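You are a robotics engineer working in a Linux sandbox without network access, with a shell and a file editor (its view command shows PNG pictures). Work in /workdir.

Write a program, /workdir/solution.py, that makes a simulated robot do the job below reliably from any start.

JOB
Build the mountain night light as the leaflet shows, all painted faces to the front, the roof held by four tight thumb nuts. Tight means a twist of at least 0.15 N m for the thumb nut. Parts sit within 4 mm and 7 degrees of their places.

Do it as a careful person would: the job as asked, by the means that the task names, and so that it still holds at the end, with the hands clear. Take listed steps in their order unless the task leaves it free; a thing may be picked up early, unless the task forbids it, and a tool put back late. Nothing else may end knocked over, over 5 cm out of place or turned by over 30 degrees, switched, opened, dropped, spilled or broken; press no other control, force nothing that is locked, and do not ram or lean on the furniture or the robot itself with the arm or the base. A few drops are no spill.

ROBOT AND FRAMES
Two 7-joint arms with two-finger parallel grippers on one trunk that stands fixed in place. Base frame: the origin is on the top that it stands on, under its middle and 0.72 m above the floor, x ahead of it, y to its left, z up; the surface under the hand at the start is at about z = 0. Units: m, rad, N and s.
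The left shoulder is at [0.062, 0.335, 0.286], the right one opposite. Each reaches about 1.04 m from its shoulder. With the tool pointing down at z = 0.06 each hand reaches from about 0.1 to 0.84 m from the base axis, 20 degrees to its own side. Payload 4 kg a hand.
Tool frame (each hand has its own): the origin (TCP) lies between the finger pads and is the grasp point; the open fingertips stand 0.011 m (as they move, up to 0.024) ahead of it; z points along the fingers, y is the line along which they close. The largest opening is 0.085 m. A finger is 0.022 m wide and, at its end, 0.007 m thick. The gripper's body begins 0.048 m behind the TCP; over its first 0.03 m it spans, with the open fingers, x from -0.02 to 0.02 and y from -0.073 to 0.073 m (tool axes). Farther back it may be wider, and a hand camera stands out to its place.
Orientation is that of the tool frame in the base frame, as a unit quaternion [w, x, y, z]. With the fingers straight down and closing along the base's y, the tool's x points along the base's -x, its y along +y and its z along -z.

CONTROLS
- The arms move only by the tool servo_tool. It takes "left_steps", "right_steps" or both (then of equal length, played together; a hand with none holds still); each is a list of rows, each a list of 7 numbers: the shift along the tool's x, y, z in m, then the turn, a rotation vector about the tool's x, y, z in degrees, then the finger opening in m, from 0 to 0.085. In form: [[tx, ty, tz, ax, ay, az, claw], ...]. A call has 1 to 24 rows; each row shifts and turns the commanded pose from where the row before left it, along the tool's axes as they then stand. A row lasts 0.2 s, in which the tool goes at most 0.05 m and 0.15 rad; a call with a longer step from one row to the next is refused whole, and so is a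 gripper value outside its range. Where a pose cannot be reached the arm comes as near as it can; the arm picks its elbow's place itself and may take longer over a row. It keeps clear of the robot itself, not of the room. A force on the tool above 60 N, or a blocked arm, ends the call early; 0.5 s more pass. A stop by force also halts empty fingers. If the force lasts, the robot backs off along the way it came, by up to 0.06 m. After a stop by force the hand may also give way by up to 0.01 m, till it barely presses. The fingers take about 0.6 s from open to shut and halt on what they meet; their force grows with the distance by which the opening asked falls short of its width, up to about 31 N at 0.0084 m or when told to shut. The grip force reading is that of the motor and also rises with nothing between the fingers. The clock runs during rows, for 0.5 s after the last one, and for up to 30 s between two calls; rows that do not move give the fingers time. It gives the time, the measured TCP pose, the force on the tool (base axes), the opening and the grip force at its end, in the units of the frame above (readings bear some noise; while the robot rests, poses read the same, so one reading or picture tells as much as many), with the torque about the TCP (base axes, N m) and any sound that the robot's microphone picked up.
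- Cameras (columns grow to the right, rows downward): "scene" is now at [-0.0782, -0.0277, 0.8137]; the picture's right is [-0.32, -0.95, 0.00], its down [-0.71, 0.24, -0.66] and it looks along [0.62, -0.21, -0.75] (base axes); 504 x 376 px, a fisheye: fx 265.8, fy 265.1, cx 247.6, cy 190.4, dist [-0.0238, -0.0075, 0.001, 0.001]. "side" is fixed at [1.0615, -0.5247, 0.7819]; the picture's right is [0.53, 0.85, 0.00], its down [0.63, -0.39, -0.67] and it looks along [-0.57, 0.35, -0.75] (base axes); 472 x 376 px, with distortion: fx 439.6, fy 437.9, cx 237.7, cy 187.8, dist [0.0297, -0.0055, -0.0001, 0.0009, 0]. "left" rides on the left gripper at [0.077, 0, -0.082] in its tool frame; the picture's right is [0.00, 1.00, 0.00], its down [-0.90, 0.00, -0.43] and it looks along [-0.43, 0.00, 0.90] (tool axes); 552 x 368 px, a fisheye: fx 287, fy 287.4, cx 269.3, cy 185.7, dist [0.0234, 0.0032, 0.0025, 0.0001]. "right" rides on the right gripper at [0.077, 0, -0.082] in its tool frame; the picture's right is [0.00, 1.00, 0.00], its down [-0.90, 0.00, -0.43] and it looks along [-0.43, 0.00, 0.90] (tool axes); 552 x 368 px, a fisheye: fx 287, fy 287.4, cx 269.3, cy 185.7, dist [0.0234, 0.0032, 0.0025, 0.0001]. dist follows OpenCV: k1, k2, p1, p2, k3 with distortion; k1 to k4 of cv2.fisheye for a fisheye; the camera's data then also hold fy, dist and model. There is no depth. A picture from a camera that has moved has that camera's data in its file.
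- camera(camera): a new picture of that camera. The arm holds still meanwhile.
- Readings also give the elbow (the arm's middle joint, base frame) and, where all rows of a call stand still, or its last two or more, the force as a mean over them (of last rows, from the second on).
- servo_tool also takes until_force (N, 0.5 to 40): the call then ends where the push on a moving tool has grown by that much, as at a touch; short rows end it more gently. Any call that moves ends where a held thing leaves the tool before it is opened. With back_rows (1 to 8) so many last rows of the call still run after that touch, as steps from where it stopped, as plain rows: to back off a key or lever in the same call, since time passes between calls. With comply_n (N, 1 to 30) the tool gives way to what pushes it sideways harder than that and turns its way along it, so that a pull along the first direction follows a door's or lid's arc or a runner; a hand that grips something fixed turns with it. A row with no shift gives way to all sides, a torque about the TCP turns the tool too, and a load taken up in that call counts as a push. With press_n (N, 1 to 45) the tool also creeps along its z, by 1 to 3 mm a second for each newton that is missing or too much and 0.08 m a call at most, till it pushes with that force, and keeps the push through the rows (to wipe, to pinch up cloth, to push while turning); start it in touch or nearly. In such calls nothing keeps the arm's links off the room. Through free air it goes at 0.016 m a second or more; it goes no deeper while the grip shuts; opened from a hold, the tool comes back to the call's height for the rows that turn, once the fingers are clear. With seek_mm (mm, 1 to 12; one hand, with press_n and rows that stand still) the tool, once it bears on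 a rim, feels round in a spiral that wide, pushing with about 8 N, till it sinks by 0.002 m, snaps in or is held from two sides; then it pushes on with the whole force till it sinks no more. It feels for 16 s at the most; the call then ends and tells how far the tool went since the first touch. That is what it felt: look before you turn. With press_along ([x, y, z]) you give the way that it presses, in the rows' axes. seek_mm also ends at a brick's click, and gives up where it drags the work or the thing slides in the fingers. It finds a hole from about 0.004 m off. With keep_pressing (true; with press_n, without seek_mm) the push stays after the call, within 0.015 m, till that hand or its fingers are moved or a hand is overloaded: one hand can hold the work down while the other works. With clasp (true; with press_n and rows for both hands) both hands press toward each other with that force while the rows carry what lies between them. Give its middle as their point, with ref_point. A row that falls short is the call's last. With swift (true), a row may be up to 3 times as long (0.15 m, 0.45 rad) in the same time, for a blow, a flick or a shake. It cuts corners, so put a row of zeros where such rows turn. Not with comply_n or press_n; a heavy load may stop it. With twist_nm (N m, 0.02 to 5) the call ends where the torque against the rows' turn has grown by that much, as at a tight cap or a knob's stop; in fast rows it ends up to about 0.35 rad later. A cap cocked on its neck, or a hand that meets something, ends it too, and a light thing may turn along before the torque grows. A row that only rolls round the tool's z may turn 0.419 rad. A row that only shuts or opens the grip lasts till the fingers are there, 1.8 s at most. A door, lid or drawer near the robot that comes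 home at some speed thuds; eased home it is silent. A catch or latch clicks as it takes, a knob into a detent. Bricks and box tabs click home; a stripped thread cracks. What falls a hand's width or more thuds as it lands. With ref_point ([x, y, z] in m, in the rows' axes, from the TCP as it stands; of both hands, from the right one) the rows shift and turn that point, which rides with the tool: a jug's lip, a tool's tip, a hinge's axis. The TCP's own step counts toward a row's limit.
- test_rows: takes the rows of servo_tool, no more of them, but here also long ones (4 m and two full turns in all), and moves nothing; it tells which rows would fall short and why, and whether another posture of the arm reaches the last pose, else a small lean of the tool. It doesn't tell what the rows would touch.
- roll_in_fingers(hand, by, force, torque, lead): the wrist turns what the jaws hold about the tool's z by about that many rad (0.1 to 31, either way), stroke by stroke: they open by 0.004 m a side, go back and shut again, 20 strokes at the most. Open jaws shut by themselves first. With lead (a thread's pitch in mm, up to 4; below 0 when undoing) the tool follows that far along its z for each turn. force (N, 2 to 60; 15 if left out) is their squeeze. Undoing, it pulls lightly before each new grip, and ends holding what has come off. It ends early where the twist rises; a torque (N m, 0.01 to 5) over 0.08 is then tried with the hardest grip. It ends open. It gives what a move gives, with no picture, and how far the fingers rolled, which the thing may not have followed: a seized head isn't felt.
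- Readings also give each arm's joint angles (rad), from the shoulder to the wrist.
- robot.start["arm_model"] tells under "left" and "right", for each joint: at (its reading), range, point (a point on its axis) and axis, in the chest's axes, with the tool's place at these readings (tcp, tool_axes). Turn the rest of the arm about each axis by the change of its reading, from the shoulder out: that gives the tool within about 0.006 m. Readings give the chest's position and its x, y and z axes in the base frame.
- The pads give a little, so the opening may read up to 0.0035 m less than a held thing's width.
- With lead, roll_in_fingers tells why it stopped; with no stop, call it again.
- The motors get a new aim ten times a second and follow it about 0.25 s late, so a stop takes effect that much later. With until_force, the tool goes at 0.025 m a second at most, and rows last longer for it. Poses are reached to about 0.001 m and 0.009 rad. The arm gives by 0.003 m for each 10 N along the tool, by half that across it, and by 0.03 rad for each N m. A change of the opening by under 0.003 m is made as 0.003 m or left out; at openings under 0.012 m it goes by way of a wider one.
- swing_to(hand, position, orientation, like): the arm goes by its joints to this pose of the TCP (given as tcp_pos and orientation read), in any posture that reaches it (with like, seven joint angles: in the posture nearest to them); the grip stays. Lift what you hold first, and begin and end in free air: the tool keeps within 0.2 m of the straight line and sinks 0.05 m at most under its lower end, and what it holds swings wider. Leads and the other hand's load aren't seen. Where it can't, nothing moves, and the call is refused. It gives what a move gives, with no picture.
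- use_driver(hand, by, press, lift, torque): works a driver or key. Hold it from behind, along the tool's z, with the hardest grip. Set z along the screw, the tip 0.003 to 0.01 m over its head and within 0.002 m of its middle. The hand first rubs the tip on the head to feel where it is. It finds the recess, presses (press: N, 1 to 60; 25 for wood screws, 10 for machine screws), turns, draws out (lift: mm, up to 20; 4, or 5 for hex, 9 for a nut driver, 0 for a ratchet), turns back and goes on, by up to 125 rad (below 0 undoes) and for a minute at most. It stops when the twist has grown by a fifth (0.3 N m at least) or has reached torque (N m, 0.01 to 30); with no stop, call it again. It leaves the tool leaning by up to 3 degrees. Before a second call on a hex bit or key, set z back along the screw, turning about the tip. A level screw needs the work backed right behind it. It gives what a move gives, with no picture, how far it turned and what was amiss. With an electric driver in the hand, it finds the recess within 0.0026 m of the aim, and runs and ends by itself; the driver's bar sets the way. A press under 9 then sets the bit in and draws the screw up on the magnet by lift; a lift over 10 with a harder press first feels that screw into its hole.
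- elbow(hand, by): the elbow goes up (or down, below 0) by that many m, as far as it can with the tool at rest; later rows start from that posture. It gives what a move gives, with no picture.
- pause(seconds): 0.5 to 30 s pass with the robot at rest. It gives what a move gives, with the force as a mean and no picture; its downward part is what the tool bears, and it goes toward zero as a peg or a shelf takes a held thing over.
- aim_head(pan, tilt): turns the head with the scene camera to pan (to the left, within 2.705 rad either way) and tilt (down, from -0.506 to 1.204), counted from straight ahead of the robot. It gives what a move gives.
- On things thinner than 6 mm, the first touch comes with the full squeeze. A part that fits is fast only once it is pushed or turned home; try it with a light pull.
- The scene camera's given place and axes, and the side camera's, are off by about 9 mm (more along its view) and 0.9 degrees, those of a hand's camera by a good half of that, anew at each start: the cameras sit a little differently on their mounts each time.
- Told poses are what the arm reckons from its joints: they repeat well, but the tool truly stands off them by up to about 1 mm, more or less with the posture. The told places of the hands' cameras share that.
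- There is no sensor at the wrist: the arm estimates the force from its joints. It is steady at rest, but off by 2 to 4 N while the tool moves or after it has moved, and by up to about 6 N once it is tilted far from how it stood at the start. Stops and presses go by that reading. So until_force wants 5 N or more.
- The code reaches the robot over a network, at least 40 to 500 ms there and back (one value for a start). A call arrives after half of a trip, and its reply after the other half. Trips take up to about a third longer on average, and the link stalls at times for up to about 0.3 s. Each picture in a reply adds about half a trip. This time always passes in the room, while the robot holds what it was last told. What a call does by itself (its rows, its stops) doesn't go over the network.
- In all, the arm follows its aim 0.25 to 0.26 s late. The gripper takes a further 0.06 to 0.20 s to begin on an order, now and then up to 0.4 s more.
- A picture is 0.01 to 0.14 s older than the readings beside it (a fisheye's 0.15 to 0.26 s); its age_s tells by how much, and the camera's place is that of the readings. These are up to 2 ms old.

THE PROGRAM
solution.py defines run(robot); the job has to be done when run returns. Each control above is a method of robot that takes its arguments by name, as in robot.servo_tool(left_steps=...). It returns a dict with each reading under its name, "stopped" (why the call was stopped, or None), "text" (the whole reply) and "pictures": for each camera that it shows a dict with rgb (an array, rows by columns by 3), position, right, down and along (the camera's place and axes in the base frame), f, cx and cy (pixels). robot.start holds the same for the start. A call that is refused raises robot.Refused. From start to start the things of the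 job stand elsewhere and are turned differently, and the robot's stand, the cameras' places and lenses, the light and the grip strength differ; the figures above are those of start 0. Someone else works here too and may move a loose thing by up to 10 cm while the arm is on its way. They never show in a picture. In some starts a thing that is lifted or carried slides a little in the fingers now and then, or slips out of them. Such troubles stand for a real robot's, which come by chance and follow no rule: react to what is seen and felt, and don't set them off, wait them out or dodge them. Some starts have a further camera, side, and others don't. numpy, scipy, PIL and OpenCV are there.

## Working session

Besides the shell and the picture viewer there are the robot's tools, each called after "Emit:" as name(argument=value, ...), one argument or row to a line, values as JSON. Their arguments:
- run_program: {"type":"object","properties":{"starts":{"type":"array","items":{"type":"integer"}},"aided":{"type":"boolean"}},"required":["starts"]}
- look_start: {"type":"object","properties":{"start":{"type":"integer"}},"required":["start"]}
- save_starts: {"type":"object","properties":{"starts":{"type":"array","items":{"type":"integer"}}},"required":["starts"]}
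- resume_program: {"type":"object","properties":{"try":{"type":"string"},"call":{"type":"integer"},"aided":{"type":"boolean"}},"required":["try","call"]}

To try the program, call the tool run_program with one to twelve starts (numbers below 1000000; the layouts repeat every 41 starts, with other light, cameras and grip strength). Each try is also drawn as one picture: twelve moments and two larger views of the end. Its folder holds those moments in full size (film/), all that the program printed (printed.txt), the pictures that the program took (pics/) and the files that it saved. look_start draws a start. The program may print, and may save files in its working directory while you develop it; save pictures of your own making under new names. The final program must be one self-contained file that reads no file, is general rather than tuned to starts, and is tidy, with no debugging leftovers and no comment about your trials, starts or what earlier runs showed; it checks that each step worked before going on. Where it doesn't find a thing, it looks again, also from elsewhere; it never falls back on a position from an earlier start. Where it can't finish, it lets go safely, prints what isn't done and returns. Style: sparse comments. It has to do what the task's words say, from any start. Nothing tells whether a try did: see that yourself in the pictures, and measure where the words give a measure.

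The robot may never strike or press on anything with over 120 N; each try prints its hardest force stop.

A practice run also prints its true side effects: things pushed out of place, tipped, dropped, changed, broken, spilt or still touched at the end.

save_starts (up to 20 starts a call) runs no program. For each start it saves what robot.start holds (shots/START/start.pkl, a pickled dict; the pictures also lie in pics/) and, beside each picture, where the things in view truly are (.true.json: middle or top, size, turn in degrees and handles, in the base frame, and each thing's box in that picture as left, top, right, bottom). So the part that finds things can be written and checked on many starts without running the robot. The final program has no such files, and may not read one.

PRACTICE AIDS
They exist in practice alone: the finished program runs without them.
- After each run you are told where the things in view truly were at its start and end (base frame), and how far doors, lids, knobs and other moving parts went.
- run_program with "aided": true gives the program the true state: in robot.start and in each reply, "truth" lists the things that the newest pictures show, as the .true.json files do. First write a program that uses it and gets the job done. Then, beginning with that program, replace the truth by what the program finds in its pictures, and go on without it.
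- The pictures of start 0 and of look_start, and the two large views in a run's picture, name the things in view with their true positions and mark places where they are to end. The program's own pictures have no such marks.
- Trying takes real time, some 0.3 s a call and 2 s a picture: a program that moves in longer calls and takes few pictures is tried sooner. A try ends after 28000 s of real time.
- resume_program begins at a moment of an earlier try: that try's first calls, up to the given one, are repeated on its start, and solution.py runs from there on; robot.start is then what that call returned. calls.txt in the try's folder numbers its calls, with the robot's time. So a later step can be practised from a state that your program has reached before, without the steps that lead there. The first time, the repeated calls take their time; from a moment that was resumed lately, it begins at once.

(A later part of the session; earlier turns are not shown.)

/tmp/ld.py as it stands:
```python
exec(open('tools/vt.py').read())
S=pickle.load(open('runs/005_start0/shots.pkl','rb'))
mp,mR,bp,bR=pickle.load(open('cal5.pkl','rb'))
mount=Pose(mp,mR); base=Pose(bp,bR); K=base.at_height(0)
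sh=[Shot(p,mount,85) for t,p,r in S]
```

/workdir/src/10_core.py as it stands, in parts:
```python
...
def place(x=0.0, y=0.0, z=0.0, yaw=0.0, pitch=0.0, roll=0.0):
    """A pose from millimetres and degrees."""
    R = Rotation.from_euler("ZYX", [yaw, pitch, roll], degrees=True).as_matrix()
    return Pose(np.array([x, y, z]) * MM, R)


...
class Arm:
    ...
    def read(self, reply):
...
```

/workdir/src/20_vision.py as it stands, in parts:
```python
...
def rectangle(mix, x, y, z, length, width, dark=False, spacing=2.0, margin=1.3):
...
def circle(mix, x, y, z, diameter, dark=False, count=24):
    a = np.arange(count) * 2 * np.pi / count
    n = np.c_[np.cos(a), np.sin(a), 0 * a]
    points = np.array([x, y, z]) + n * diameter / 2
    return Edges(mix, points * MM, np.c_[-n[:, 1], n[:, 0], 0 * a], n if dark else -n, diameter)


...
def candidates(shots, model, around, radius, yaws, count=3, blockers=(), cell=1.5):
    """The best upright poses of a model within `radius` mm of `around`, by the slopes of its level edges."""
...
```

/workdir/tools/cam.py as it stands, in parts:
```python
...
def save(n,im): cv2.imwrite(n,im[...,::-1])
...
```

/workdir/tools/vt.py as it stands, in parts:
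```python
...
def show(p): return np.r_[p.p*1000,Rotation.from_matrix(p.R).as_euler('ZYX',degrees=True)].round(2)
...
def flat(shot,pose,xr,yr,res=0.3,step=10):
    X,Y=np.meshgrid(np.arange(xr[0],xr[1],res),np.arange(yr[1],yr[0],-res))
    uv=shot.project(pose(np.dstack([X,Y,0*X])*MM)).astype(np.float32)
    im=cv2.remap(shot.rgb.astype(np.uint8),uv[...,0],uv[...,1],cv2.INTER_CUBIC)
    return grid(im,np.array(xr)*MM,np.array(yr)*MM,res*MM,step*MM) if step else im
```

View /workdir/view/a.png

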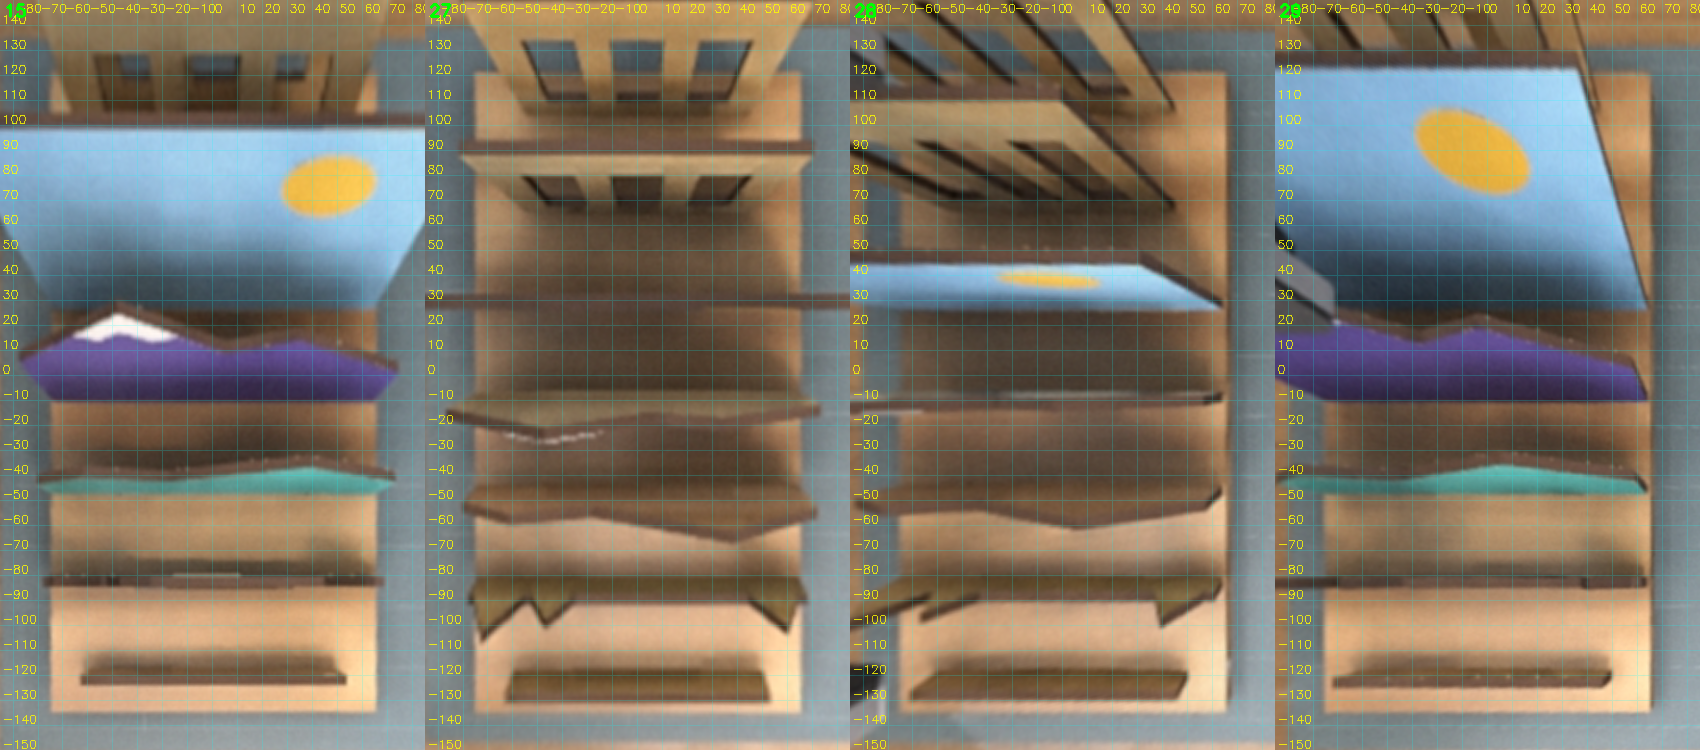

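View /workdir/view/b.png

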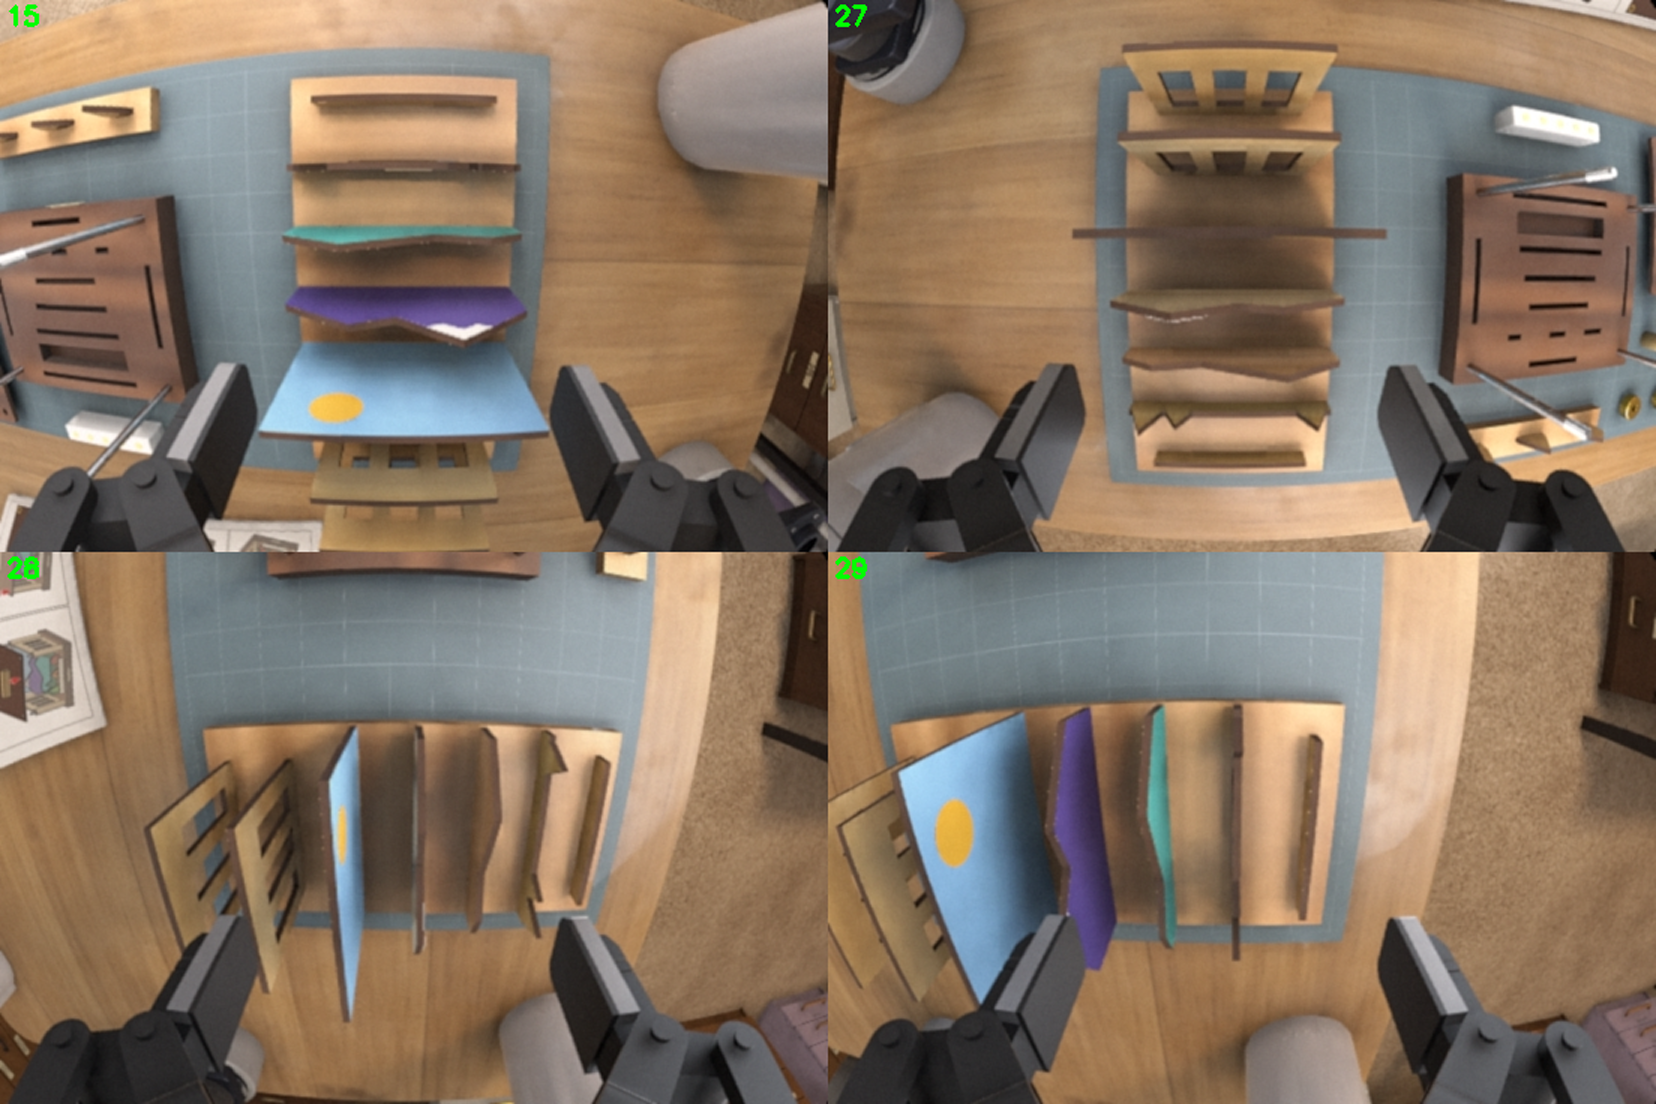

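```bash
cd /workdir && python3 - <<'E'
exec(open('/tmp/ld.py').read())
st=pickle.load(open('shots/0/start.pkl','rb'))
print([j['range'] for j in st['arm_model']['right']['joints']] if 'joints' in st['arm_model']['right'] else st['arm_model']['right'])
for i in (0,4,8,9,12,19,20,27,28): 
    print(i,show(K.inv()*sh[i].tool),S[i][2]['right_joint angles'],S[i][2]['right_elbow'])
print(S[0][2]['text'])
import os
for n in range(0,40,3):
    f=f'shots/{n}/start.pkl'
    if os.path.exists(f):
        st=pickle.load(open(f,'rb')); print(n,st['left_tcp_pos'],st['right_tcp_pos'],st['right_joint angles'][6],st['left_joint angles'][6],st['right_orientation'])
E
cat runs/005_start0/calls.txt | head -8; ls runs/005_start0 runs/005_start0/pics | head -30; cat runs/005_start0/pics/001_right.json
```

```text
{'at': [0.64752, 0.45815, 1.14337, 1.62298, -0.42621, 1.33902, -2.58413], 'range': [[-3.05433, 3.05433], [-2.19911, 2.19911], [-3.05433, 3.05433], [0.03491, 2.53073], [-3.05433, 3.05433], [-2.04204, 2.04204], [-3.05433, 3.05433]], 'point': [[0.06, -0.33, -0.1283], [0.0632, -0.3343, 0.0], [0.1413, -0.2832, 0.1887], [0.2181, -0.2219, 0.3748], [0.3928, -0.3239, 0.3244], [0.4803, -0.3783, 0.3], [0.4804, -0.3782, 0.1326]], 'axis': [[0.0, 0.0, 1.0], [-0.6032, 0.7976, 0.0], [-0.3528, -0.2668, -0.8969], [0.401, 0.8229, -0.4025], [-0.8259, 0.5149, 0.2298], [0.529, 0.8486, -0.0002], [0.0001, 0.0001, 1.0]], 'slides': [False, False, False, False, False, False, False], 'tcp': [0.4804, -0.3782, -0.0095], 'tool_axes': [[-1.0, 0.0, 0.0001], [0.0, 1.0, -0.0001], [-0.0001, -0.0001, -1.0]]}
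0 [  64.16   -1.85  248.9    -0.05   -0.07 -179.93] [-0.213, 0.876, -1.208, 1.19, 0.801, 1.555, -0.794] [0.37, -0.407, 0.56]
4 [  0.63   4.88 178.82  89.79 -10.05 179.96] [-0.466, 1.07, -1.541, 1.611, 0.988, 1.37, 0.496] [0.3819, -0.504, 0.4939]
8 [ -14.82   14.46  177.7   -45.23  -20.14 -179.84] [0.047, 0.614, -0.843, 1.754, 0.906, 1.138, -2.011] [0.298, -0.3259, 0.6328]
9 [  0.45  -4.57 179.69 -90.04  -9.89 179.93] [0.0, 0.679, -0.73, 1.513, 0.607, 1.26, -2.398] [0.3209, -0.337, 0.616]
12 [-240.72 -115.63  114.31  -90.43   15.11 -179.89] [-1.096, 0.442, -1.121, 2.456, 0.271, 0.511, -1.756] [0.1319, -0.4891, 0.669]
19 [ 207.01   -3.03  201.04  -90.05  -19.97 -179.37] [0.391, 1.283, -0.379, 0.021, 0.73, 1.934, -1.812] [0.435, -0.1819, 0.4081]
20 [ 195.21   56.06  119.56   -0.15  -20.19 -179.98] [0.096, 0.916, -0.6, 1.255, 0.812, 0.867, -0.852] [0.3909, -0.305, 0.5449]
27 [-238.84  -19.74  184.18   89.8   -19.78  179.9 ] [-1.044, 0.766, -1.827, 2.354, 0.66, 0.857, 0.433] [0.1931, -0.585, 0.5931]
28 [-205.11   -0.35  181.47    0.06    0.12  179.79] [-0.323, 0.281, -1.037, 2.143, 0.316, 0.881, -0.857] [0.1629, -0.3731, 0.6919]
t: 12.0
left_tcp_pos: [0.3503, 0.4002, 0.42]
left_orientation: [0.0, 0.0, 1.0, -0.001]
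left_wrist_force: [0.1, -1.0, 0.9]
left_mean force: [0.12, -1.1, 0.91]
left_torque: [0.19, -0.01, -0.1]
left_gripper_width: 0.0851
left_grasp_force: 0.0
left_joint angles: [-1.593, 0.321, -1.785, 1.506, 0.316, 1.7, 2.981]
left_elbow: [0.0437, 0.4572, 0.687]
right_tcp_pos: [0.5767, -0.1695, 0.2502]
right_orientation: [-0.001, 1.0, 0.023, 0.0]
right_wrist_force: [-1.0, -2.2, -0.6]
right_mean force: [-1.0, -2.21, -0.5]
right_torque: [0.51, -0.12, -0.06]
right_gripper_width: 0.0851
right_grasp_force: 0.1
right_joint angles: [-0.213, 0.876, -1.208, 1.19, 0.801, 1.555, -0.794]
right_elbow: [0.37, -0.407, 0.56]
chest position: [-0.0001, -0.0001, 0.2857]
chest axes: [[1.0, 0.0, 0.0], [0.0, 1.0, 0.0], [0.0, 0.0, 1.0]]
head pan, tilt: [-0.326, 0.853]
0 [0.4519, 0.0801, 0.3055] [0.4805, -0.378, 0.2762] -2.585 2.461 [0.0, 0.0, 1.0, 0.0]
3 [0.4796, 0.2558, 0.3144] [0.4434, -0.1216, 0.2971] 2.47 2.506 [0.0, 0.0, 1.0, 0.001]
6 [0.4657, 0.2806, 0.2543] [0.4342, -0.151, 0.2947] 2.475 2.873 [0.0, 0.0, 1.0, 0.0]
9 [0.5377, 0.0779, 0.2898] [0.4489, -0.3074, 0.2698] 2.323 2.457 [0.002, 0.0, 1.0, -0.001]
12 [0.4995, 0.2136, 0.2998] [0.4993, -0.3356, 0.2996] 2.677 2.381 [0.001, 0.0, 1.0, 0.0]
15 [0.4578, 0.0416, 0.3637] [0.461, -0.3649, 0.3146] -2.569 2.47 [-0.001, 0.0, 1.0, 0.0]
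18 [0.4571, 0.051, 0.3645] [0.4453, -0.4123, 0.3605] -2.548 2.457 [0.0, 0.0, 1.0, -0.001]
21 [0.4597, 0.0084, 0.3596] [0.4558, -0.4298, 0.3351] -2.536 2.293 [0.002, 0.0, 1.0, 0.001]
27 [0.4111, 0.2062, 0.3575] [0.4428, -0.1239, 0.2857] 2.44 2.672 [0.0, -0.001, 1.0, 0.001]
33 [0.4183, 0.1906, 0.3312] [0.4413, -0.128, 0.3001] 2.428 2.627 [0.0, -0.001, 1.0, -0.001]
36 [0.409, 0.21, 0.3438] [0.4178, -0.1914, 0.3523] 2.613 2.314 [0.0, 0.0, 1.0, 0.0]
39 [0.4559, 0.0602, 0.3642] [0.4866, -0.3956, 0.2952] -2.571 2.506 [0.001, 0.001, 1.0, 0.0]
1 4.6 s servo_tool
2 6.3 s servo_tool
3 9.2 s servo_tool
4 10.9 s servo_tool
5 12.0 s pause
6 12.1 s camera
7 13.8 s servo_tool
8 14.9 s pause
runs/005_start0:
calls.txt
film
film.png
pics
printed.txt
shots.pkl
solution.py

runs/005_start0/pics:
000_left.json
000_left.png
000_right.json
000_right.png
000_scene.json
000_scene.png
000_side.json
000_side.png
008_right.json
008_right.png
011_right.json
011_right.png
015_right.json
015_right.png
018_right.json
018_right.png
022_right.json
022_right.png
025_right.json
025_right.pngcat: runs/005_start0/pics/001_right.json: No such file or directory
```

```bash
cd /workdir && python3 - <<'E'
exec(open('/tmp/ld.py').read())
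ims=[flat(sh[18],K*place(190,-120,19.5),(-20,20),(-20,20),res=0.1,step=5),flat(sh[22],K*place(190,-120,19.5),(-20,20),(-20,20),res=0.1,step=5),
flat(sh[22],K*place(198,-57,108),(-20,20),(-20,20),res=0.1,step=5),flat(sh[19],K*place(198,-57,108),(-20,20),(-20,20),res=0.1,step=5)]
a=np.hstack(ims)
b=np.hstack([flat(sh[23],K*place(0,-127,20),(-100,100),(-25,25),res=0.25),flat(sh[24],K*place(0,115,34),(-100,100),(-25,25),res=0.25)])
c=np.hstack([flat(sh[19],K*place(220,57,25),(-100,100),(-80,80),res=0.25),flat(sh[20],K*place(220,57,25),(-100,100),(-80,80),res=0.25)])
save('view/a.png',np.vstack([a[:400,:1600],b[:,:1600],c[:,:1600]]))
E
```

```text
(no output)
```

View /workdir/view/a.png

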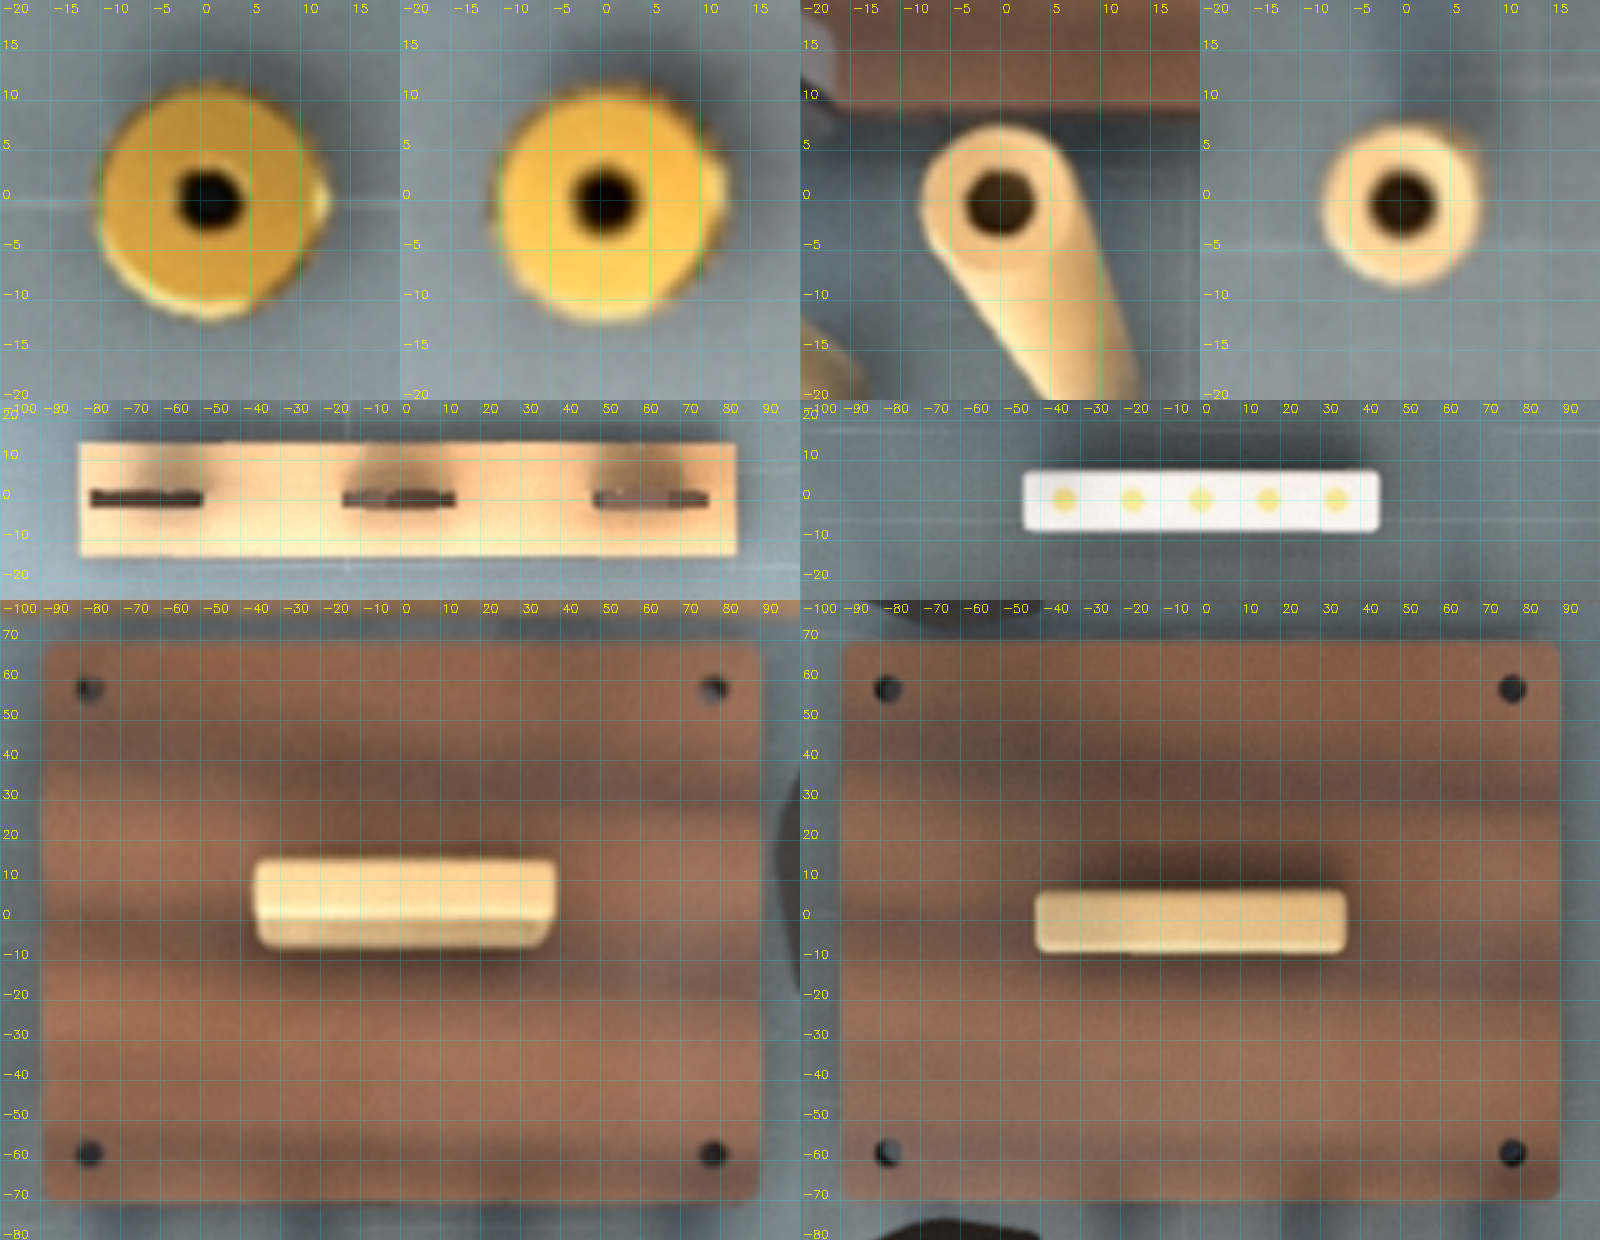

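```bash
cd /workdir && cat tools/lay.py; python3 - <<'E'
exec(open('tools/vt.py').read())
import json,os
for n in range(40):
    fs=glob.glob(f'shots/{n}/pics/*.true.json')
    if not fs: continue
    T=[]
    for f in fs:
        d=json.load(open(f)); T+= d if isinstance(d,list) else d.get('things',[])
    if n==0: print(T[0])
    b=[t for t in T if 'base' in t['name']]
    if not b: print(n,'nobase'); continue
    b=b[0]; c=b.get('middle') or b.get('top'); yaw=b.get('turn') if 'turn' in b else [v for k,v in b.items() if 'turn' in k][0]
    Kk=place(c[0]*1000,c[1]*1000,0,yaw)
    pts={'rackF':(-240,-120),'rackB':(-240,106),'base':(78,58),'pil4':(294,-57),'pil3':(246,-57),'nut4':(300,-120),'roof':(220,57)}
    s=f'{n:2d} {c[0]:.3f} {c[1]:.3f} {yaw:5.0f} '
    for k,p in pts.items():
        w=Kk(np.array([*p,0])*MM); s+=f'{k} {np.hypot(w[0]-.062,w[1]+.335):.2f}/{np.hypot(w[0]-.062,w[1]-.335):.2f} '
    pil=sorted(set(tuple((Kk.inv()(np.array(t.get("middle") or t.get("top")))[:2]*1000).round().astype(int).tolist()) for t in T if 'pillar' in t['name']))
    print(s,pil)
E
```

```text
import json,glob,os,numpy as np
D={}
for s in range(40):
    if not os.path.exists(f'shots/{s}/start.pkl'): continue
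    T={}
    for f in glob.glob(f'shots/{s}/pics/*.true.json'):
        for t in json.load(open(f))['things']: T[(t['name'],tuple(t['centre']))]=t
    b=[t for t in T.values() if t['name']=='night light base'][0]
    a=np.radians(b['yaw']); R=np.array([[np.cos(a),np.sin(a)],[-np.sin(a),np.cos(a)]])
    L=sorted([(t['name'],*(R@(np.array(t['centre'][:2])-b['centre'][:2])*1000)) for t in T.values()],key=lambda t:(t[0],t[1]+t[2]))
    if len(L)==16: D[s]=L
A=np.array([[l[1:] for l in L] for L in D.values()]); print(len(A))
for l,m,sd in zip(L,A.mean(0),A.std(0)): print(l[0],m.round(1),sd.round(1))
{'name': 'night light base', 'centre': [0.512, -0.171, 0.079], 'size': [0.18, 0.14, 0.142], 'yaw': 3.0, 'tilt': 0, 'foot_top_z': [0.008, 0.15], 'box': [194, 126, 290, 241]}Traceback (most recent call last):
  File "<stdin>", line 12, in <module>
IndexError: list index out of range
```

```bash
cd /workdir && python3 - <<'E'
exec(open('tools/vt.py').read())
import json,os
for n in range(40):
    fs=glob.glob(f'shots/{n}/pics/*.true.json')
    if not fs: continue
    T=[]
    for f in fs: T+=json.load(open(f))['things']
    b=[t for t in T if 'base' in t['name']][0]; c=b['centre']; yaw=b['yaw']
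    Kk=place(c[0]*1000,c[1]*1000,0,yaw)
    pts={'rackF':(-240,-120),'rackB':(-240,106),'base':(78,58),'pil4':(294,-57),'pil3':(246,-57),'nut4':(300,-120),'roof':(220,57)}
    s=f'{n:2d} {c[0]:.3f} {c[1]:.3f} {yaw:3.0f} '
    for k,p in pts.items():
        w=Kk(np.array([*p,0])*MM); s+=f'{k} {np.hypot(w[0]-.062,w[1]+.335):.2f}/{np.hypot(w[0]-.062,w[1]-.335):.2f} '
    pil=sorted(set(int(Kk.inv()(np.array(t["centre"]))[0]*1000) for t in T if 'pillar' in t['name']))
    print(s,pil)
print(sorted(set(t['name'] for t in T)))
E
python3 tools/lay.py
```

```text
 0 0.512 -0.171   3 rackF 0.22/0.67 rackB 0.33/0.46 base 0.57/0.69 pil4 0.76/0.93 pil3 0.71/0.89 nut4 0.76/0.97 roof 0.71/0.80  [149, 197, 245]
 1 0.511 -0.171   3 rackF 0.22/0.67 rackB 0.33/0.46 base 0.57/0.69 pil4 0.76/0.93 pil3 0.71/0.89 nut4 0.76/0.97 roof 0.71/0.80  [150, 198, 246]
 2 0.448 -0.028  41 rackF 0.29/0.67 rackB 0.27/0.46 base 0.57/0.49 pil4 0.79/0.68 pil3 0.74/0.66 nut4 0.81/0.74 roof 0.71/0.54  [149, 197, 245]
 3 0.495 0.005  40 rackF 0.34/0.66 rackB 0.32/0.44 base 0.63/0.51 pil4 0.85/0.72 pil3 0.80/0.69 nut4 0.86/0.77 roof 0.77/0.58  [149, 198, 245]
 4 0.469 -0.137   3 rackF 0.19/0.63 rackB 0.33/0.41 base 0.55/0.63 pil4 0.72/0.87 pil3 0.67/0.83 nut4 0.72/0.92 roof 0.68/0.74  [150, 198, 246]
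 5 0.522 -0.201  -2 rackF 0.22/0.68 rackB 0.33/0.48 base 0.57/0.72 pil4 0.75/0.96 pil3 0.71/0.93 nut4 0.76/1.01 roof 0.71/0.84  [150, 198, 246]
 6 0.488 0.003  46 rackF 0.36/0.68 rackB 0.30/0.47 base 0.62/0.50 pil4 0.84/0.69 pil3 0.80/0.67 nut4 0.86/0.75 roof 0.76/0.55  [148, 197, 245]
 7 0.492 0.023  51 rackF 0.38/0.68 rackB 0.31/0.47 base 0.63/0.48 pil4 0.86/0.67 pil3 0.81/0.65 nut4 0.88/0.73 roof 0.77/0.53  [150, 198, 245]
 8 0.477 0.042  50 rackF 0.37/0.66 rackB 0.32/0.45 base 0.63/0.46 pil4 0.86/0.66 pil3 0.81/0.63 nut4 0.88/0.71 roof 0.78/0.52  [149, 198, 246]
 9 0.497 -0.136   6 rackF 0.22/0.65 rackB 0.34/0.43 base 0.57/0.65 pil4 0.75/0.89 pil3 0.71/0.85 nut4 0.75/0.93 roof 0.71/0.76  [149, 198, 245]
10 0.527 -0.160   5 rackF 0.24/0.68 rackB 0.34/0.46 base 0.59/0.69 pil4 0.78/0.93 pil3 0.73/0.89 nut4 0.78/0.97 roof 0.72/0.80  [150, 198, 246]
11 0.452 -0.011  46 rackF 0.32/0.68 rackB 0.27/0.47 base 0.58/0.47 pil4 0.81/0.66 pil3 0.76/0.64 nut4 0.82/0.72 roof 0.72/0.52  [149, 198, 245]
12 0.450 -0.012  46 rackF 0.31/0.68 rackB 0.27/0.47 base 0.58/0.47 pil4 0.80/0.66 pil3 0.76/0.64 nut4 0.82/0.72 roof 0.72/0.52  [149, 197, 245]
13 0.477 0.003  46 rackF 0.34/0.68 rackB 0.29/0.46 base 0.61/0.49 pil4 0.83/0.68 pil3 0.79/0.66 nut4 0.85/0.74 roof 0.75/0.54  [151, 198, 246]
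14 0.477 -0.210  -1 rackF 0.17/0.68 rackB 0.29/0.47 base 0.53/0.69 pil4 0.71/0.93 pil3 0.66/0.90 nut4 0.71/0.98 roof 0.66/0.80  [150, 198, 246]
15 0.472 -0.136   5 rackF 0.19/0.64 rackB 0.33/0.42 base 0.55/0.63 pil4 0.73/0.87 pil3 0.68/0.83 nut4 0.73/0.91 roof 0.68/0.74  [150, 198, 246]
16 0.479 -0.129   5 rackF 0.20/0.63 rackB 0.34/0.42 base 0.56/0.63 pil4 0.74/0.87 pil3 0.69/0.83 nut4 0.73/0.92 roof 0.69/0.74  [150, 198, 246]
17 0.443 -0.051  39 rackF 0.27/0.69 rackB 0.25/0.47 base 0.55/0.50 pil4 0.77/0.69 pil3 0.72/0.67 nut4 0.79/0.75 roof 0.70/0.55  [148, 197, 245]
18 0.469 -0.158   0 rackF 0.18/0.64 rackB 0.33/0.42 base 0.54/0.65 pil4 0.71/0.89 pil3 0.66/0.85 nut4 0.71/0.94 roof 0.67/0.76  [149, 198, 245]
19 0.449 -0.168   2 rackF 0.16/0.65 rackB 0.30/0.43 base 0.52/0.64 pil4 0.69/0.88 pil3 0.65/0.84 nut4 0.69/0.92 roof 0.65/0.75  [149, 197, 245]
20 0.533 -0.212  -5 rackF 0.22/0.68 rackB 0.35/0.48 base 0.58/0.74 pil4 0.76/0.99 pil3 0.71/0.95 nut4 0.76/1.03 roof 0.71/0.86  [150, 198, 246]
21 0.458 -0.160   6 rackF 0.17/0.66 rackB 0.29/0.44 base 0.53/0.63 pil4 0.71/0.87 pil3 0.66/0.83 nut4 0.71/0.92 roof 0.66/0.74  [149, 198, 245]
22 0.445 0.013  39 rackF 0.29/0.63 rackB 0.31/0.41 base 0.60/0.47 pil4 0.81/0.67 pil3 0.76/0.65 nut4 0.82/0.73 roof 0.74/0.54  [150, 197, 246]
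23 0.477 -0.200   0 rackF 0.18/0.68 rackB 0.30/0.46 base 0.53/0.69 pil4 0.71/0.92 pil3 0.67/0.89 nut4 0.72/0.97 roof 0.66/0.79  [150, 199, 246]
25 0.449 -0.032  42 rackF 0.29/0.68 rackB 0.26/0.47 base 0.57/0.49 pil4 0.79/0.68 pil3 0.74/0.66 nut4 0.81/0.74 roof 0.71/0.54  [150, 197, 245]
26 0.484 -0.206  -1 rackF 0.18/0.68 rackB 0.30/0.47 base 0.53/0.70 pil4 0.72/0.94 pil3 0.67/0.90 nut4 0.72/0.98 roof 0.67/0.81  [150, 198, 246]
27 0.489 0.009  48 rackF 0.37/0.68 rackB 0.30/0.47 base 0.62/0.49 pil4 0.85/0.68 pil3 0.80/0.66 nut4 0.87/0.74 roof 0.76/0.55  [149, 198, 246]
28 0.485 -0.180   2 rackF 0.19/0.67 rackB 0.31/0.45 base 0.54/0.67 pil4 0.73/0.91 pil3 0.68/0.88 nut4 0.73/0.96 roof 0.68/0.78  [150, 198, 246]
29 0.446 -0.041  39 rackF 0.28/0.68 rackB 0.26/0.46 base 0.56/0.50 pil4 0.78/0.69 pil3 0.73/0.67 nut4 0.79/0.75 roof 0.70/0.55  [149, 197, 245]
31 0.444 -0.003  40 rackF 0.29/0.65 rackB 0.29/0.43 base 0.59/0.47 pil4 0.80/0.67 pil3 0.75/0.65 nut4 0.81/0.73 roof 0.73/0.54  [149, 197, 245]
32 0.471 -0.003  43 rackF 0.33/0.67 rackB 0.29/0.45 base 0.60/0.49 pil4 0.82/0.69 pil3 0.78/0.66 nut4 0.84/0.74 roof 0.75/0.55  [150, 198, 246]
33 0.459 0.014  40 rackF 0.31/0.64 rackB 0.31/0.42 base 0.61/0.48 pil4 0.82/0.68 pil3 0.78/0.66 nut4 0.84/0.74 roof 0.75/0.55  [151, 198, 247]
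34 0.463 -0.031  43 rackF 0.31/0.69 rackB 0.27/0.48 base 0.58/0.50 pil4 0.80/0.69 pil3 0.75/0.66 nut4 0.82/0.75 roof 0.72/0.55  [149, 197, 246]
35 0.451 -0.036  41 rackF 0.29/0.68 rackB 0.26/0.47 base 0.57/0.49 pil4 0.79/0.68 pil3 0.74/0.66 nut4 0.80/0.74 roof 0.71/0.55  [149, 197, 245]
36 0.481 -0.002  39 rackF 0.32/0.66 rackB 0.31/0.44 base 0.62/0.51 pil4 0.83/0.71 pil3 0.78/0.68 nut4 0.84/0.77 roof 0.76/0.58  [150, 198, 246]
37 0.448 0.035  44 rackF 0.32/0.63 rackB 0.31/0.41 base 0.62/0.45 pil4 0.83/0.65 pil3 0.78/0.63 nut4 0.84/0.71 roof 0.76/0.52  [150, 198, 245]
38 0.459 0.008  46 rackF 0.33/0.66 rackB 0.29/0.45 base 0.60/0.47 pil4 0.82/0.66 pil3 0.78/0.64 nut4 0.84/0.72 roof 0.74/0.52  [149, 198, 245]
39 0.536 -0.191  -2 rackF 0.23/0.68 rackB 0.35/0.48 base 0.59/0.73 pil4 0.77/0.97 pil3 0.72/0.93 nut4 0.77/1.01 roof 0.72/0.84  [149, 197, 245]
['cabin figure', 'corner pillar', 'forest panel', 'hill panel', 'light bar', 'mountain panel', 'night light base', 'night light roof', 'pine figure', 'side screen', 'sky panel', 'tent figure', 'title plate']
38
cabin figure [  59.9 -126.9] [0.9 0.4]
corner pillar [150. -57.] [0.6 0.7]
corner pillar [198.1 -57.1] [0.5 1.1]
corner pillar [245.9 -57. ] [0.6 1.2]
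forest panel [-240.   -82.7] [0.7 1.3]
hill panel [-240.1  -45.7] [0.5 1.3]
light bar [1.000e-01 1.151e+02] [0.6 0.4]
mountain panel [-240.    -8.6] [0.5 1.3]
night light base [0. 0.] [0. 0.]
night light roof [219.9  57. ] [0.4 1.1]
pine figure [ -58.1 -126.8] [0.7 0.5]
side screen [-240.    67.3] [0.5 1.3]
side screen [-239.9  106.3] [0.6 1.4]
sky panel [-239.9   28.3] [0.4 1.3]
tent figure [-1.000e-01 -1.268e+02] [0.9 0.4]
title plate [-240.1 -119.8] [0.8 1.4]
```

```bash
cd /workdir
python3 - <<'E'
exec(open('/tmp/ld.py').read())
st=pickle.load(open('shots/0/start.pkl','rb'))
print(st['arm_model']['left']); print(st.keys())
rack=[rectangle(WARM,0,0,0,130.5,256,spacing=3,margin=3)]
for i in (15,27,28,29):
    f=Fit([sh[i]],rack,K*place(-240,-7,20),(3,3,1,0,0,2)); print('rack',i,show(K.inv()*f.pose),f.good,f.expected,f.spread)
for w,l in ((164,28),(164.5,28.4)):
  fr=[rectangle(WARM,0,0,0,w,l,margin=2)]
  for i in (0,1,23,19):
    f=Fit([sh[i]],fr,K*place(-1,-127,20),(3,3,1,0,0,2)); print('figs',i,show(K.inv()*f.pose),f.good,f.expected,f.spread)
bar=[rectangle(BLUE,0,0,0,90,15,margin=2.5)]+[circle(BLUE,x,0,0,6,dark=True,count=10) for x in (-34,-17,0,17,34)]
for i in (0,24,25,27):
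    f=Fit([sh[i]],bar,K*place(0,115,34),(3,3,2,0,0,2)); print('bar',i,show(K.inv()*f.pose),f.good,f.expected,f.spread)
roof=[rectangle(WARM,0,0,0,180,140,spacing=3,margin=4)]+[circle(WARM,x,y,0,7.2,dark=True,count=12) for x,y in RODS]+[rectangle(LIGHT,0,0,22,70,14,margin=3)]
for i in (19,20,21,22):
    f=Fit([sh[i]],roof,K*place(220,57,25),(3,3,2,0,0,2)); print('roof',i,show(K.inv()*f.pose),f.good,f.expected,f.spread)
pil=[circle(LIGHT,0,0,0,7.0,dark=True,count=16),circle(WARM,0,0,0,16)]
for x in (150,198,246,294):
  for I in ((19,),(22,),(19,22)):
    f=Fit([sh[i] for i in I],pil,K*place(x,-57,108),(3,3,3*(len(I)>1),0,0,0)); print('pil',I,show(K.inv()*f.pose),f.good,f.expected,f.spread)
nut=[circle(WARM,0,0,0,6.5,dark=True,count=16),circle(WARM,0,0,0,23.6,count=32)]
for s,p in candidates([sh[18]],nut,K*place(200,-100,19.5),150,[0],6):
  print(s,show(K.inv()*p))
  for I in ((18,),(22,),(19,),(17,),(17,18,19,22)):
    f=Fit([sh[i] for i in I],nut,p,(3,3,3*(len(I)>1),0,0,0)); print('   nut',I,show(K.inv()*f.pose),f.good,f.expected,f.spread)
E
```

```text
{'at': [0.34331, 0.40544, -0.33755, 1.37654, 0.1316, 1.38125, 2.46091], 'range': [[-3.05433, 3.05433], [-2.19911, 2.19911], [-3.05433, 3.05433], [0.03491, 2.53073], [-3.05433, 3.05433], [-2.04204, 2.04204], [-3.05433, 3.05433]], 'point': [[0.06, 0.33, -0.1283], [0.0618, 0.3351, 0.0], [0.1421, 0.3131, 0.1934], [0.2164, 0.2802, 0.3875], [0.3716, 0.1464, 0.3492], [0.4524, 0.0808, 0.3293], [0.4522, 0.0803, 0.1619]], 'axis': [[0.0, 0.0, -1.0], [0.3366, 0.9416, 0.0], [0.3714, -0.1328, 0.9189], [0.6042, 0.786, -0.1306], [0.7634, -0.618, -0.1878], [0.629, 0.7774, -0.0018], [-0.0007, -0.0017, -1.0]], 'slides': [False, False, False, False, False, False, False], 'tcp': [0.4521, 0.0801, 0.0198], 'tool_axes': [[-1.0, -0.0005, 0.0007],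 [-0.0005, 1.0, -0.0017], [-0.0007, -0.0017, -1.0]]}
dict_keys(['stopped', 'text', 't', 'left_tcp_pos', 'left_orientation', 'left_wrist_force', 'left_torque', 'left_gripper_width', 'left_grasp_force', 'left_joint angles', 'left_elbow', 'right_tcp_pos', 'right_orientation', 'right_wrist_force', 'right_torque', 'right_gripper_width', 'right_grasp_force', 'right_joint angles', 'right_elbow', 'chest position', 'chest axes', 'head pan, tilt', 'pictures', 'arm_model'])
rack 15 [-239.72   -6.69   19.04    0.01    0.      0.  ] [139] [248] [0.05 0.07 0.43 0.   0.   0.03]
rack 27 [-239.98   -6.8    20.78    0.      0.      0.  ] [206] [248] [0.04 0.07 0.28 0.   0.   0.03]
rack 28 [-239.64   -6.71   20.18   -0.01    0.      0.  ] [178] [232] [0.12 0.06 0.25 0.   0.   0.03]
rack 29 [-240.04   -6.68   19.94   -0.03    0.      0.  ] [157] [232] [0.13 0.06 0.29 0.   0.   0.03]
figs 0 [   2.32 -126.45   20.48    0.02    0.      0.  ] [172] [182] [0.22 0.21 0.51 0.   0.   0.06]
figs 1 [   1.9  -126.55   20.41   -0.04    0.      0.  ] [135] [152] [0.18 0.49 0.93 0.   0.   0.06]
figs 23 [   1.77 -126.82   19.92    0.06    0.      0.  ] [184] [184] [0.07 0.02 0.22 0.   0.   0.03]
figs 19 [   2.26 -127.21   19.89    0.2     0.      0.  ] [182] [184] [0.34 0.15 0.54 0.   0.   0.05]
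figs 0 [   2.19 -126.55   20.27    0.02    0.      0.  ] [172] [182] [0.22 0.21 0.51 0.   0.   0.06]
figs 1 [   1.75 -126.74   20.08   -0.05    0.      0.  ] [135] [152] [0.18 0.49 0.93 0.   0.   0.06]
figs 23 [   1.74 -126.82   19.75    0.06    0.      0.  ] [184] [184] [0.07 0.02 0.22 0.   0.   0.03]
figs 19 [   2.14 -127.24   19.79    0.2     0.      0.  ] [182] [184] [0.34 0.15 0.54 0.   0.   0.05]
bar 0 [ -0.51 115.59  31.54  -0.03   0.     0.  ] [92  1  0  0  9 10] [94 10 10 10 10 10] [0.49 0.44 1.12 0.   0.   0.13]
bar 24 [ -0.1  114.94  32.74  -0.07   0.     0.  ] [93 10 10 10 10 10] [94 10 10 10 10 10] [0.06 0.03 0.4  0.   0.   0.07]
bar 25 [  0.22 115.04  33.45   0.03   0.     0.  ] [94 10 10 10 10 10] [94 10 10 10 10 10] [0.06 0.16 0.37 0.   0.   0.07]
bar 27 [ -0.47 114.92  34.37  -0.09   0.     0.  ] [90 10 10  9  9  9] [94 10 10 10 10 10] [0.85 0.32 0.91 0.   0.   0.12]
roof 19 [220.3   56.61  24.23  -0.03   0.     0.  ] [191  12  12  12  12  71] [191  12  12  12  12  72] [0.05 0.1  0.25 0.   0.   0.04]
roof 20 [219.97  56.74  24.96   0.01   0.     0.  ] [195  12  12  12  12  70] [195  12  12  12  12  72] [0.03 0.02 0.13 0.   0.   0.02]
roof 21 [220.03  56.91  24.61  -0.03   0.     0.  ] [202  12  12  12  12  72] [202  12  12  12  12  72] [0.05 0.06 0.2  0.   0.   0.03]
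roof 22 [219.94  56.8   23.34   0.26   0.     0.  ] [113   4  11   0  12  71] [176  12  12   0  12  72] [0.05 0.17 0.21 0.   0.   0.05]
pil (19,) [150.3  -57.42 108.     0.     0.     0.  ] [16 21] [16 24] [0.08 0.07 0.   0.   0.   0.  ]
pil (22,) [150.09 -57.23 108.     0.     0.     0.  ] [16 10] [16 18] [0.07 0.07 0.   0.   0.   0.  ]
pil (19, 22) [150.41 -57.4  108.51   0.     0.     0.  ] [32 30] [32 42] [0.11 0.06 0.22 0.   0.   0.  ]
pil (19,) [198.21 -57.46 108.     0.     0.     0.  ] [16 24] [16 24] [0.06 0.06 0.   0.   0.   0.  ]
pil (22,) [198.02 -57.45 108.     0.     0.     0.  ] [16 15] [16 24] [0.05 0.07 0.   0.   0.   0.  ]
pil (19, 22) [198.12 -57.47 108.21   0.     0.     0.  ] [32 38] [32 48] [0.05 0.06 0.21 0.   0.   0.  ]
pil (19,) [245.93 -57.49 108.     0.     0.     0.  ] [16 19] [16 24] [0.08 0.07 0.   0.   0.   0.  ]
pil (22,) [245.6 -57.5 108.    0.    0.    0. ] [16 15] [16 24] [0.05 0.06 0.   0.   0.   0.  ]
pil (19, 22) [245.7  -57.48 108.     0.     0.     0.  ] [32 34] [32 48] [0.06 0.06 0.22 0.   0.   0.  ]
pil (19,) [293.73 -57.58 108.     0.     0.     0.  ] [16 17] [16 24] [0.1  0.08 0.   0.   0.   0.  ]
pil (22,) [293.19 -57.6  108.     0.     0.     0.  ] [16 12] [16 22] [0.08 0.07 0.   0.   0.   0.  ]
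pil (19, 22) [293.74 -57.56 107.56   0.     0.     0.  ] [27 28] [32 44] [0.15 0.07 0.26 0.   0.   0.  ]
0.8927075 [ 134.  -119.5   19.5    0.     0.     0. ]
   nut (18,) [ 134.59 -120.19   19.5     0.      0.      0.  ] [13 30] [16 32] [0.07 0.06 0.   0.   0.   0.  ]
   nut (22,) [ 134.27 -120.25   19.5     0.      0.      0.  ] [16 30] [16 32] [0.09 0.08 0.   0.   0.   0.  ]
   nut (19,) [ 134.95 -121.05   19.5     0.      0.      0.  ] [16 32] [16 32] [0.1 0.1 0.  0.  0.  0. ]
   nut (17,) [ 134.36 -118.92   19.5     0.      0.      0.  ] [10 32] [16 32] [0.09 0.09 0.   0.   0.   0.  ]
   nut (17, 18, 19, 22) [ 135.08 -120.28   21.11    0.      0.      0.  ] [ 59 116] [ 64 128] [0.06 0.05 0.1  0.   0.   0.  ]
0.89091617 [ 303.5 -103.    19.5    0.     0.     0. ]
   nut (18,) [ 302.94 -102.85   19.5     0.      0.      0.  ] [16 22] [16 32] [0.08 0.08 0.   0.   0.   0.  ]
   nut (22,) [ 301.97 -103.28   19.5     0.      0.      0.  ] [16 30] [16 32] [0.08 0.08 0.   0.   0.   0.  ]
   nut (19,) [ 302.37 -103.72   19.5     0.      0.      0.  ] [16 32] [16 32] [0.1 0.1 0.  0.  0.  0. ]
   nut (17,) [ 303.21 -101.28   19.5     0.      0.      0.  ] [16 29] [16 32] [0.11 0.11 0.   0.   0.   0.  ]
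   nut (17, 18, 19, 22) [ 301.5  -103.29   21.69    0.      0.      0.  ] [ 64 108] [ 64 128] [0.07 0.05 0.11 0.   0.   0.  ]
0.8824492 [ 191.  -119.5   19.5    0.     0.     0. ]
   nut (18,) [ 191.   -120.19   19.5     0.      0.      0.  ] [15 26] [16 32] [0.06 0.06 0.   0.   0.   0.  ]
   nut (22,) [ 190.64 -120.37   19.5     0.      0.      0.  ] [16 27] [16 32] [0.09 0.07 0.   0.   0.   0.  ]
   nut (19,) [ 191.25 -120.94   19.5     0.      0.      0.  ] [16 32] [16 32] [0.1 0.1 0.  0.  0.  0. ]
   nut (17,) [ 190.88 -118.83   19.5     0.      0.      0.  ] [10 29] [16 32] [0.08 0.09 0.   0.   0.   0.  ]
   nut (17, 18, 19, 22) [ 191.11 -120.35   21.3     0.      0.      0.  ] [ 61 102] [ 64 128] [0.04 0.04 0.1  0.   0.   0.  ]
0.88158435 [ 248.  -119.5   19.5    0.     0.     0. ]
   nut (18,) [ 247.36 -120.19   19.5     0.      0.      0.  ] [16 25] [16 32] [0.07 0.07 0.   0.   0.   0.  ]
   nut (22,) [ 246.83 -120.44   19.5     0.      0.      0.  ] [16 30] [16 32] [0.08 0.07 0.   0.   0.   0.  ]
   nut (19,) [ 247.19 -120.76   19.5     0.      0.      0.  ] [14 32] [16 32] [0.09 0.09 0.   0.   0.   0.  ]
   nut (17,) [ 247.39 -118.78   19.5     0.      0.      0.  ] [ 9 31] [16 32] [0.09 0.09 0.   0.   0.   0.  ]
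   nut (17, 18, 19, 22) [ 246.87 -120.28   21.29    0.      0.      0.  ] [ 58 107] [ 64 128] [0.05 0.04 0.11 0.   0.   0.  ]
0.3298316 [  71.  -127.    19.5    0.     0.     0. ]
   nut (18,) [  72.23 -126.88   19.5     0.      0.      0.  ] [1 3] [16 32] [0.23 0.33 0.   0.   0.   0.  ]
   nut (22,) [  72.72 -127.08   19.5     0.      0.      0.  ] [2 5] [ 7 15] [0.26 0.64 0.   0.   0.   0.  ]
   nut (19,) [  68.99 -128.05   19.5     0.      0.      0.  ] [12  0] [16 32] [0.27 0.2  0.   0.   0.   0.  ]
   nut (17,) [  72.01 -123.82   19.5     0.      0.      0.  ] [3 8] [16 32] [0.22 0.2  0.   0.   0.   0.  ]
   nut (17, 18, 19, 22) [  70.99 -127.38   22.32    0.      0.      0.  ] [21  5] [ 48 109] [0.25 0.14 0.24 0.   0.   0.  ]
0.28987423 [198.5 -38.5  19.5   0.    0.    0. ]
   nut (18,) [198.73 -39.43  19.5    0.     0.     0.  ] [0 3] [16 32] [0.21 0.34 0.   0.   0.   0.  ]
   nut (22,) [193.73 -41.25  19.5    0.     0.     0.  ] [0 3] [16 32] [0.39 0.32 0.   0.   0.   0.  ]
   nut (19,) [198.5 -38.5  19.5   0.    0.    0. ] [0 0] [16 32] [3. 3. 0. 0. 0. 0.]
   nut (17,) [200.34 -37.05  19.5    0.     0.     0.  ] [0 5] [16 32] [0.28 0.68 0.   0.   0.   0.  ]
   nut (17, 18, 19, 22) [198.98 -38.4   19.67   0.     0.     0.  ] [0 7] [ 64 128] [0.16 0.58 0.58 0.   0.   0.  ]
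```

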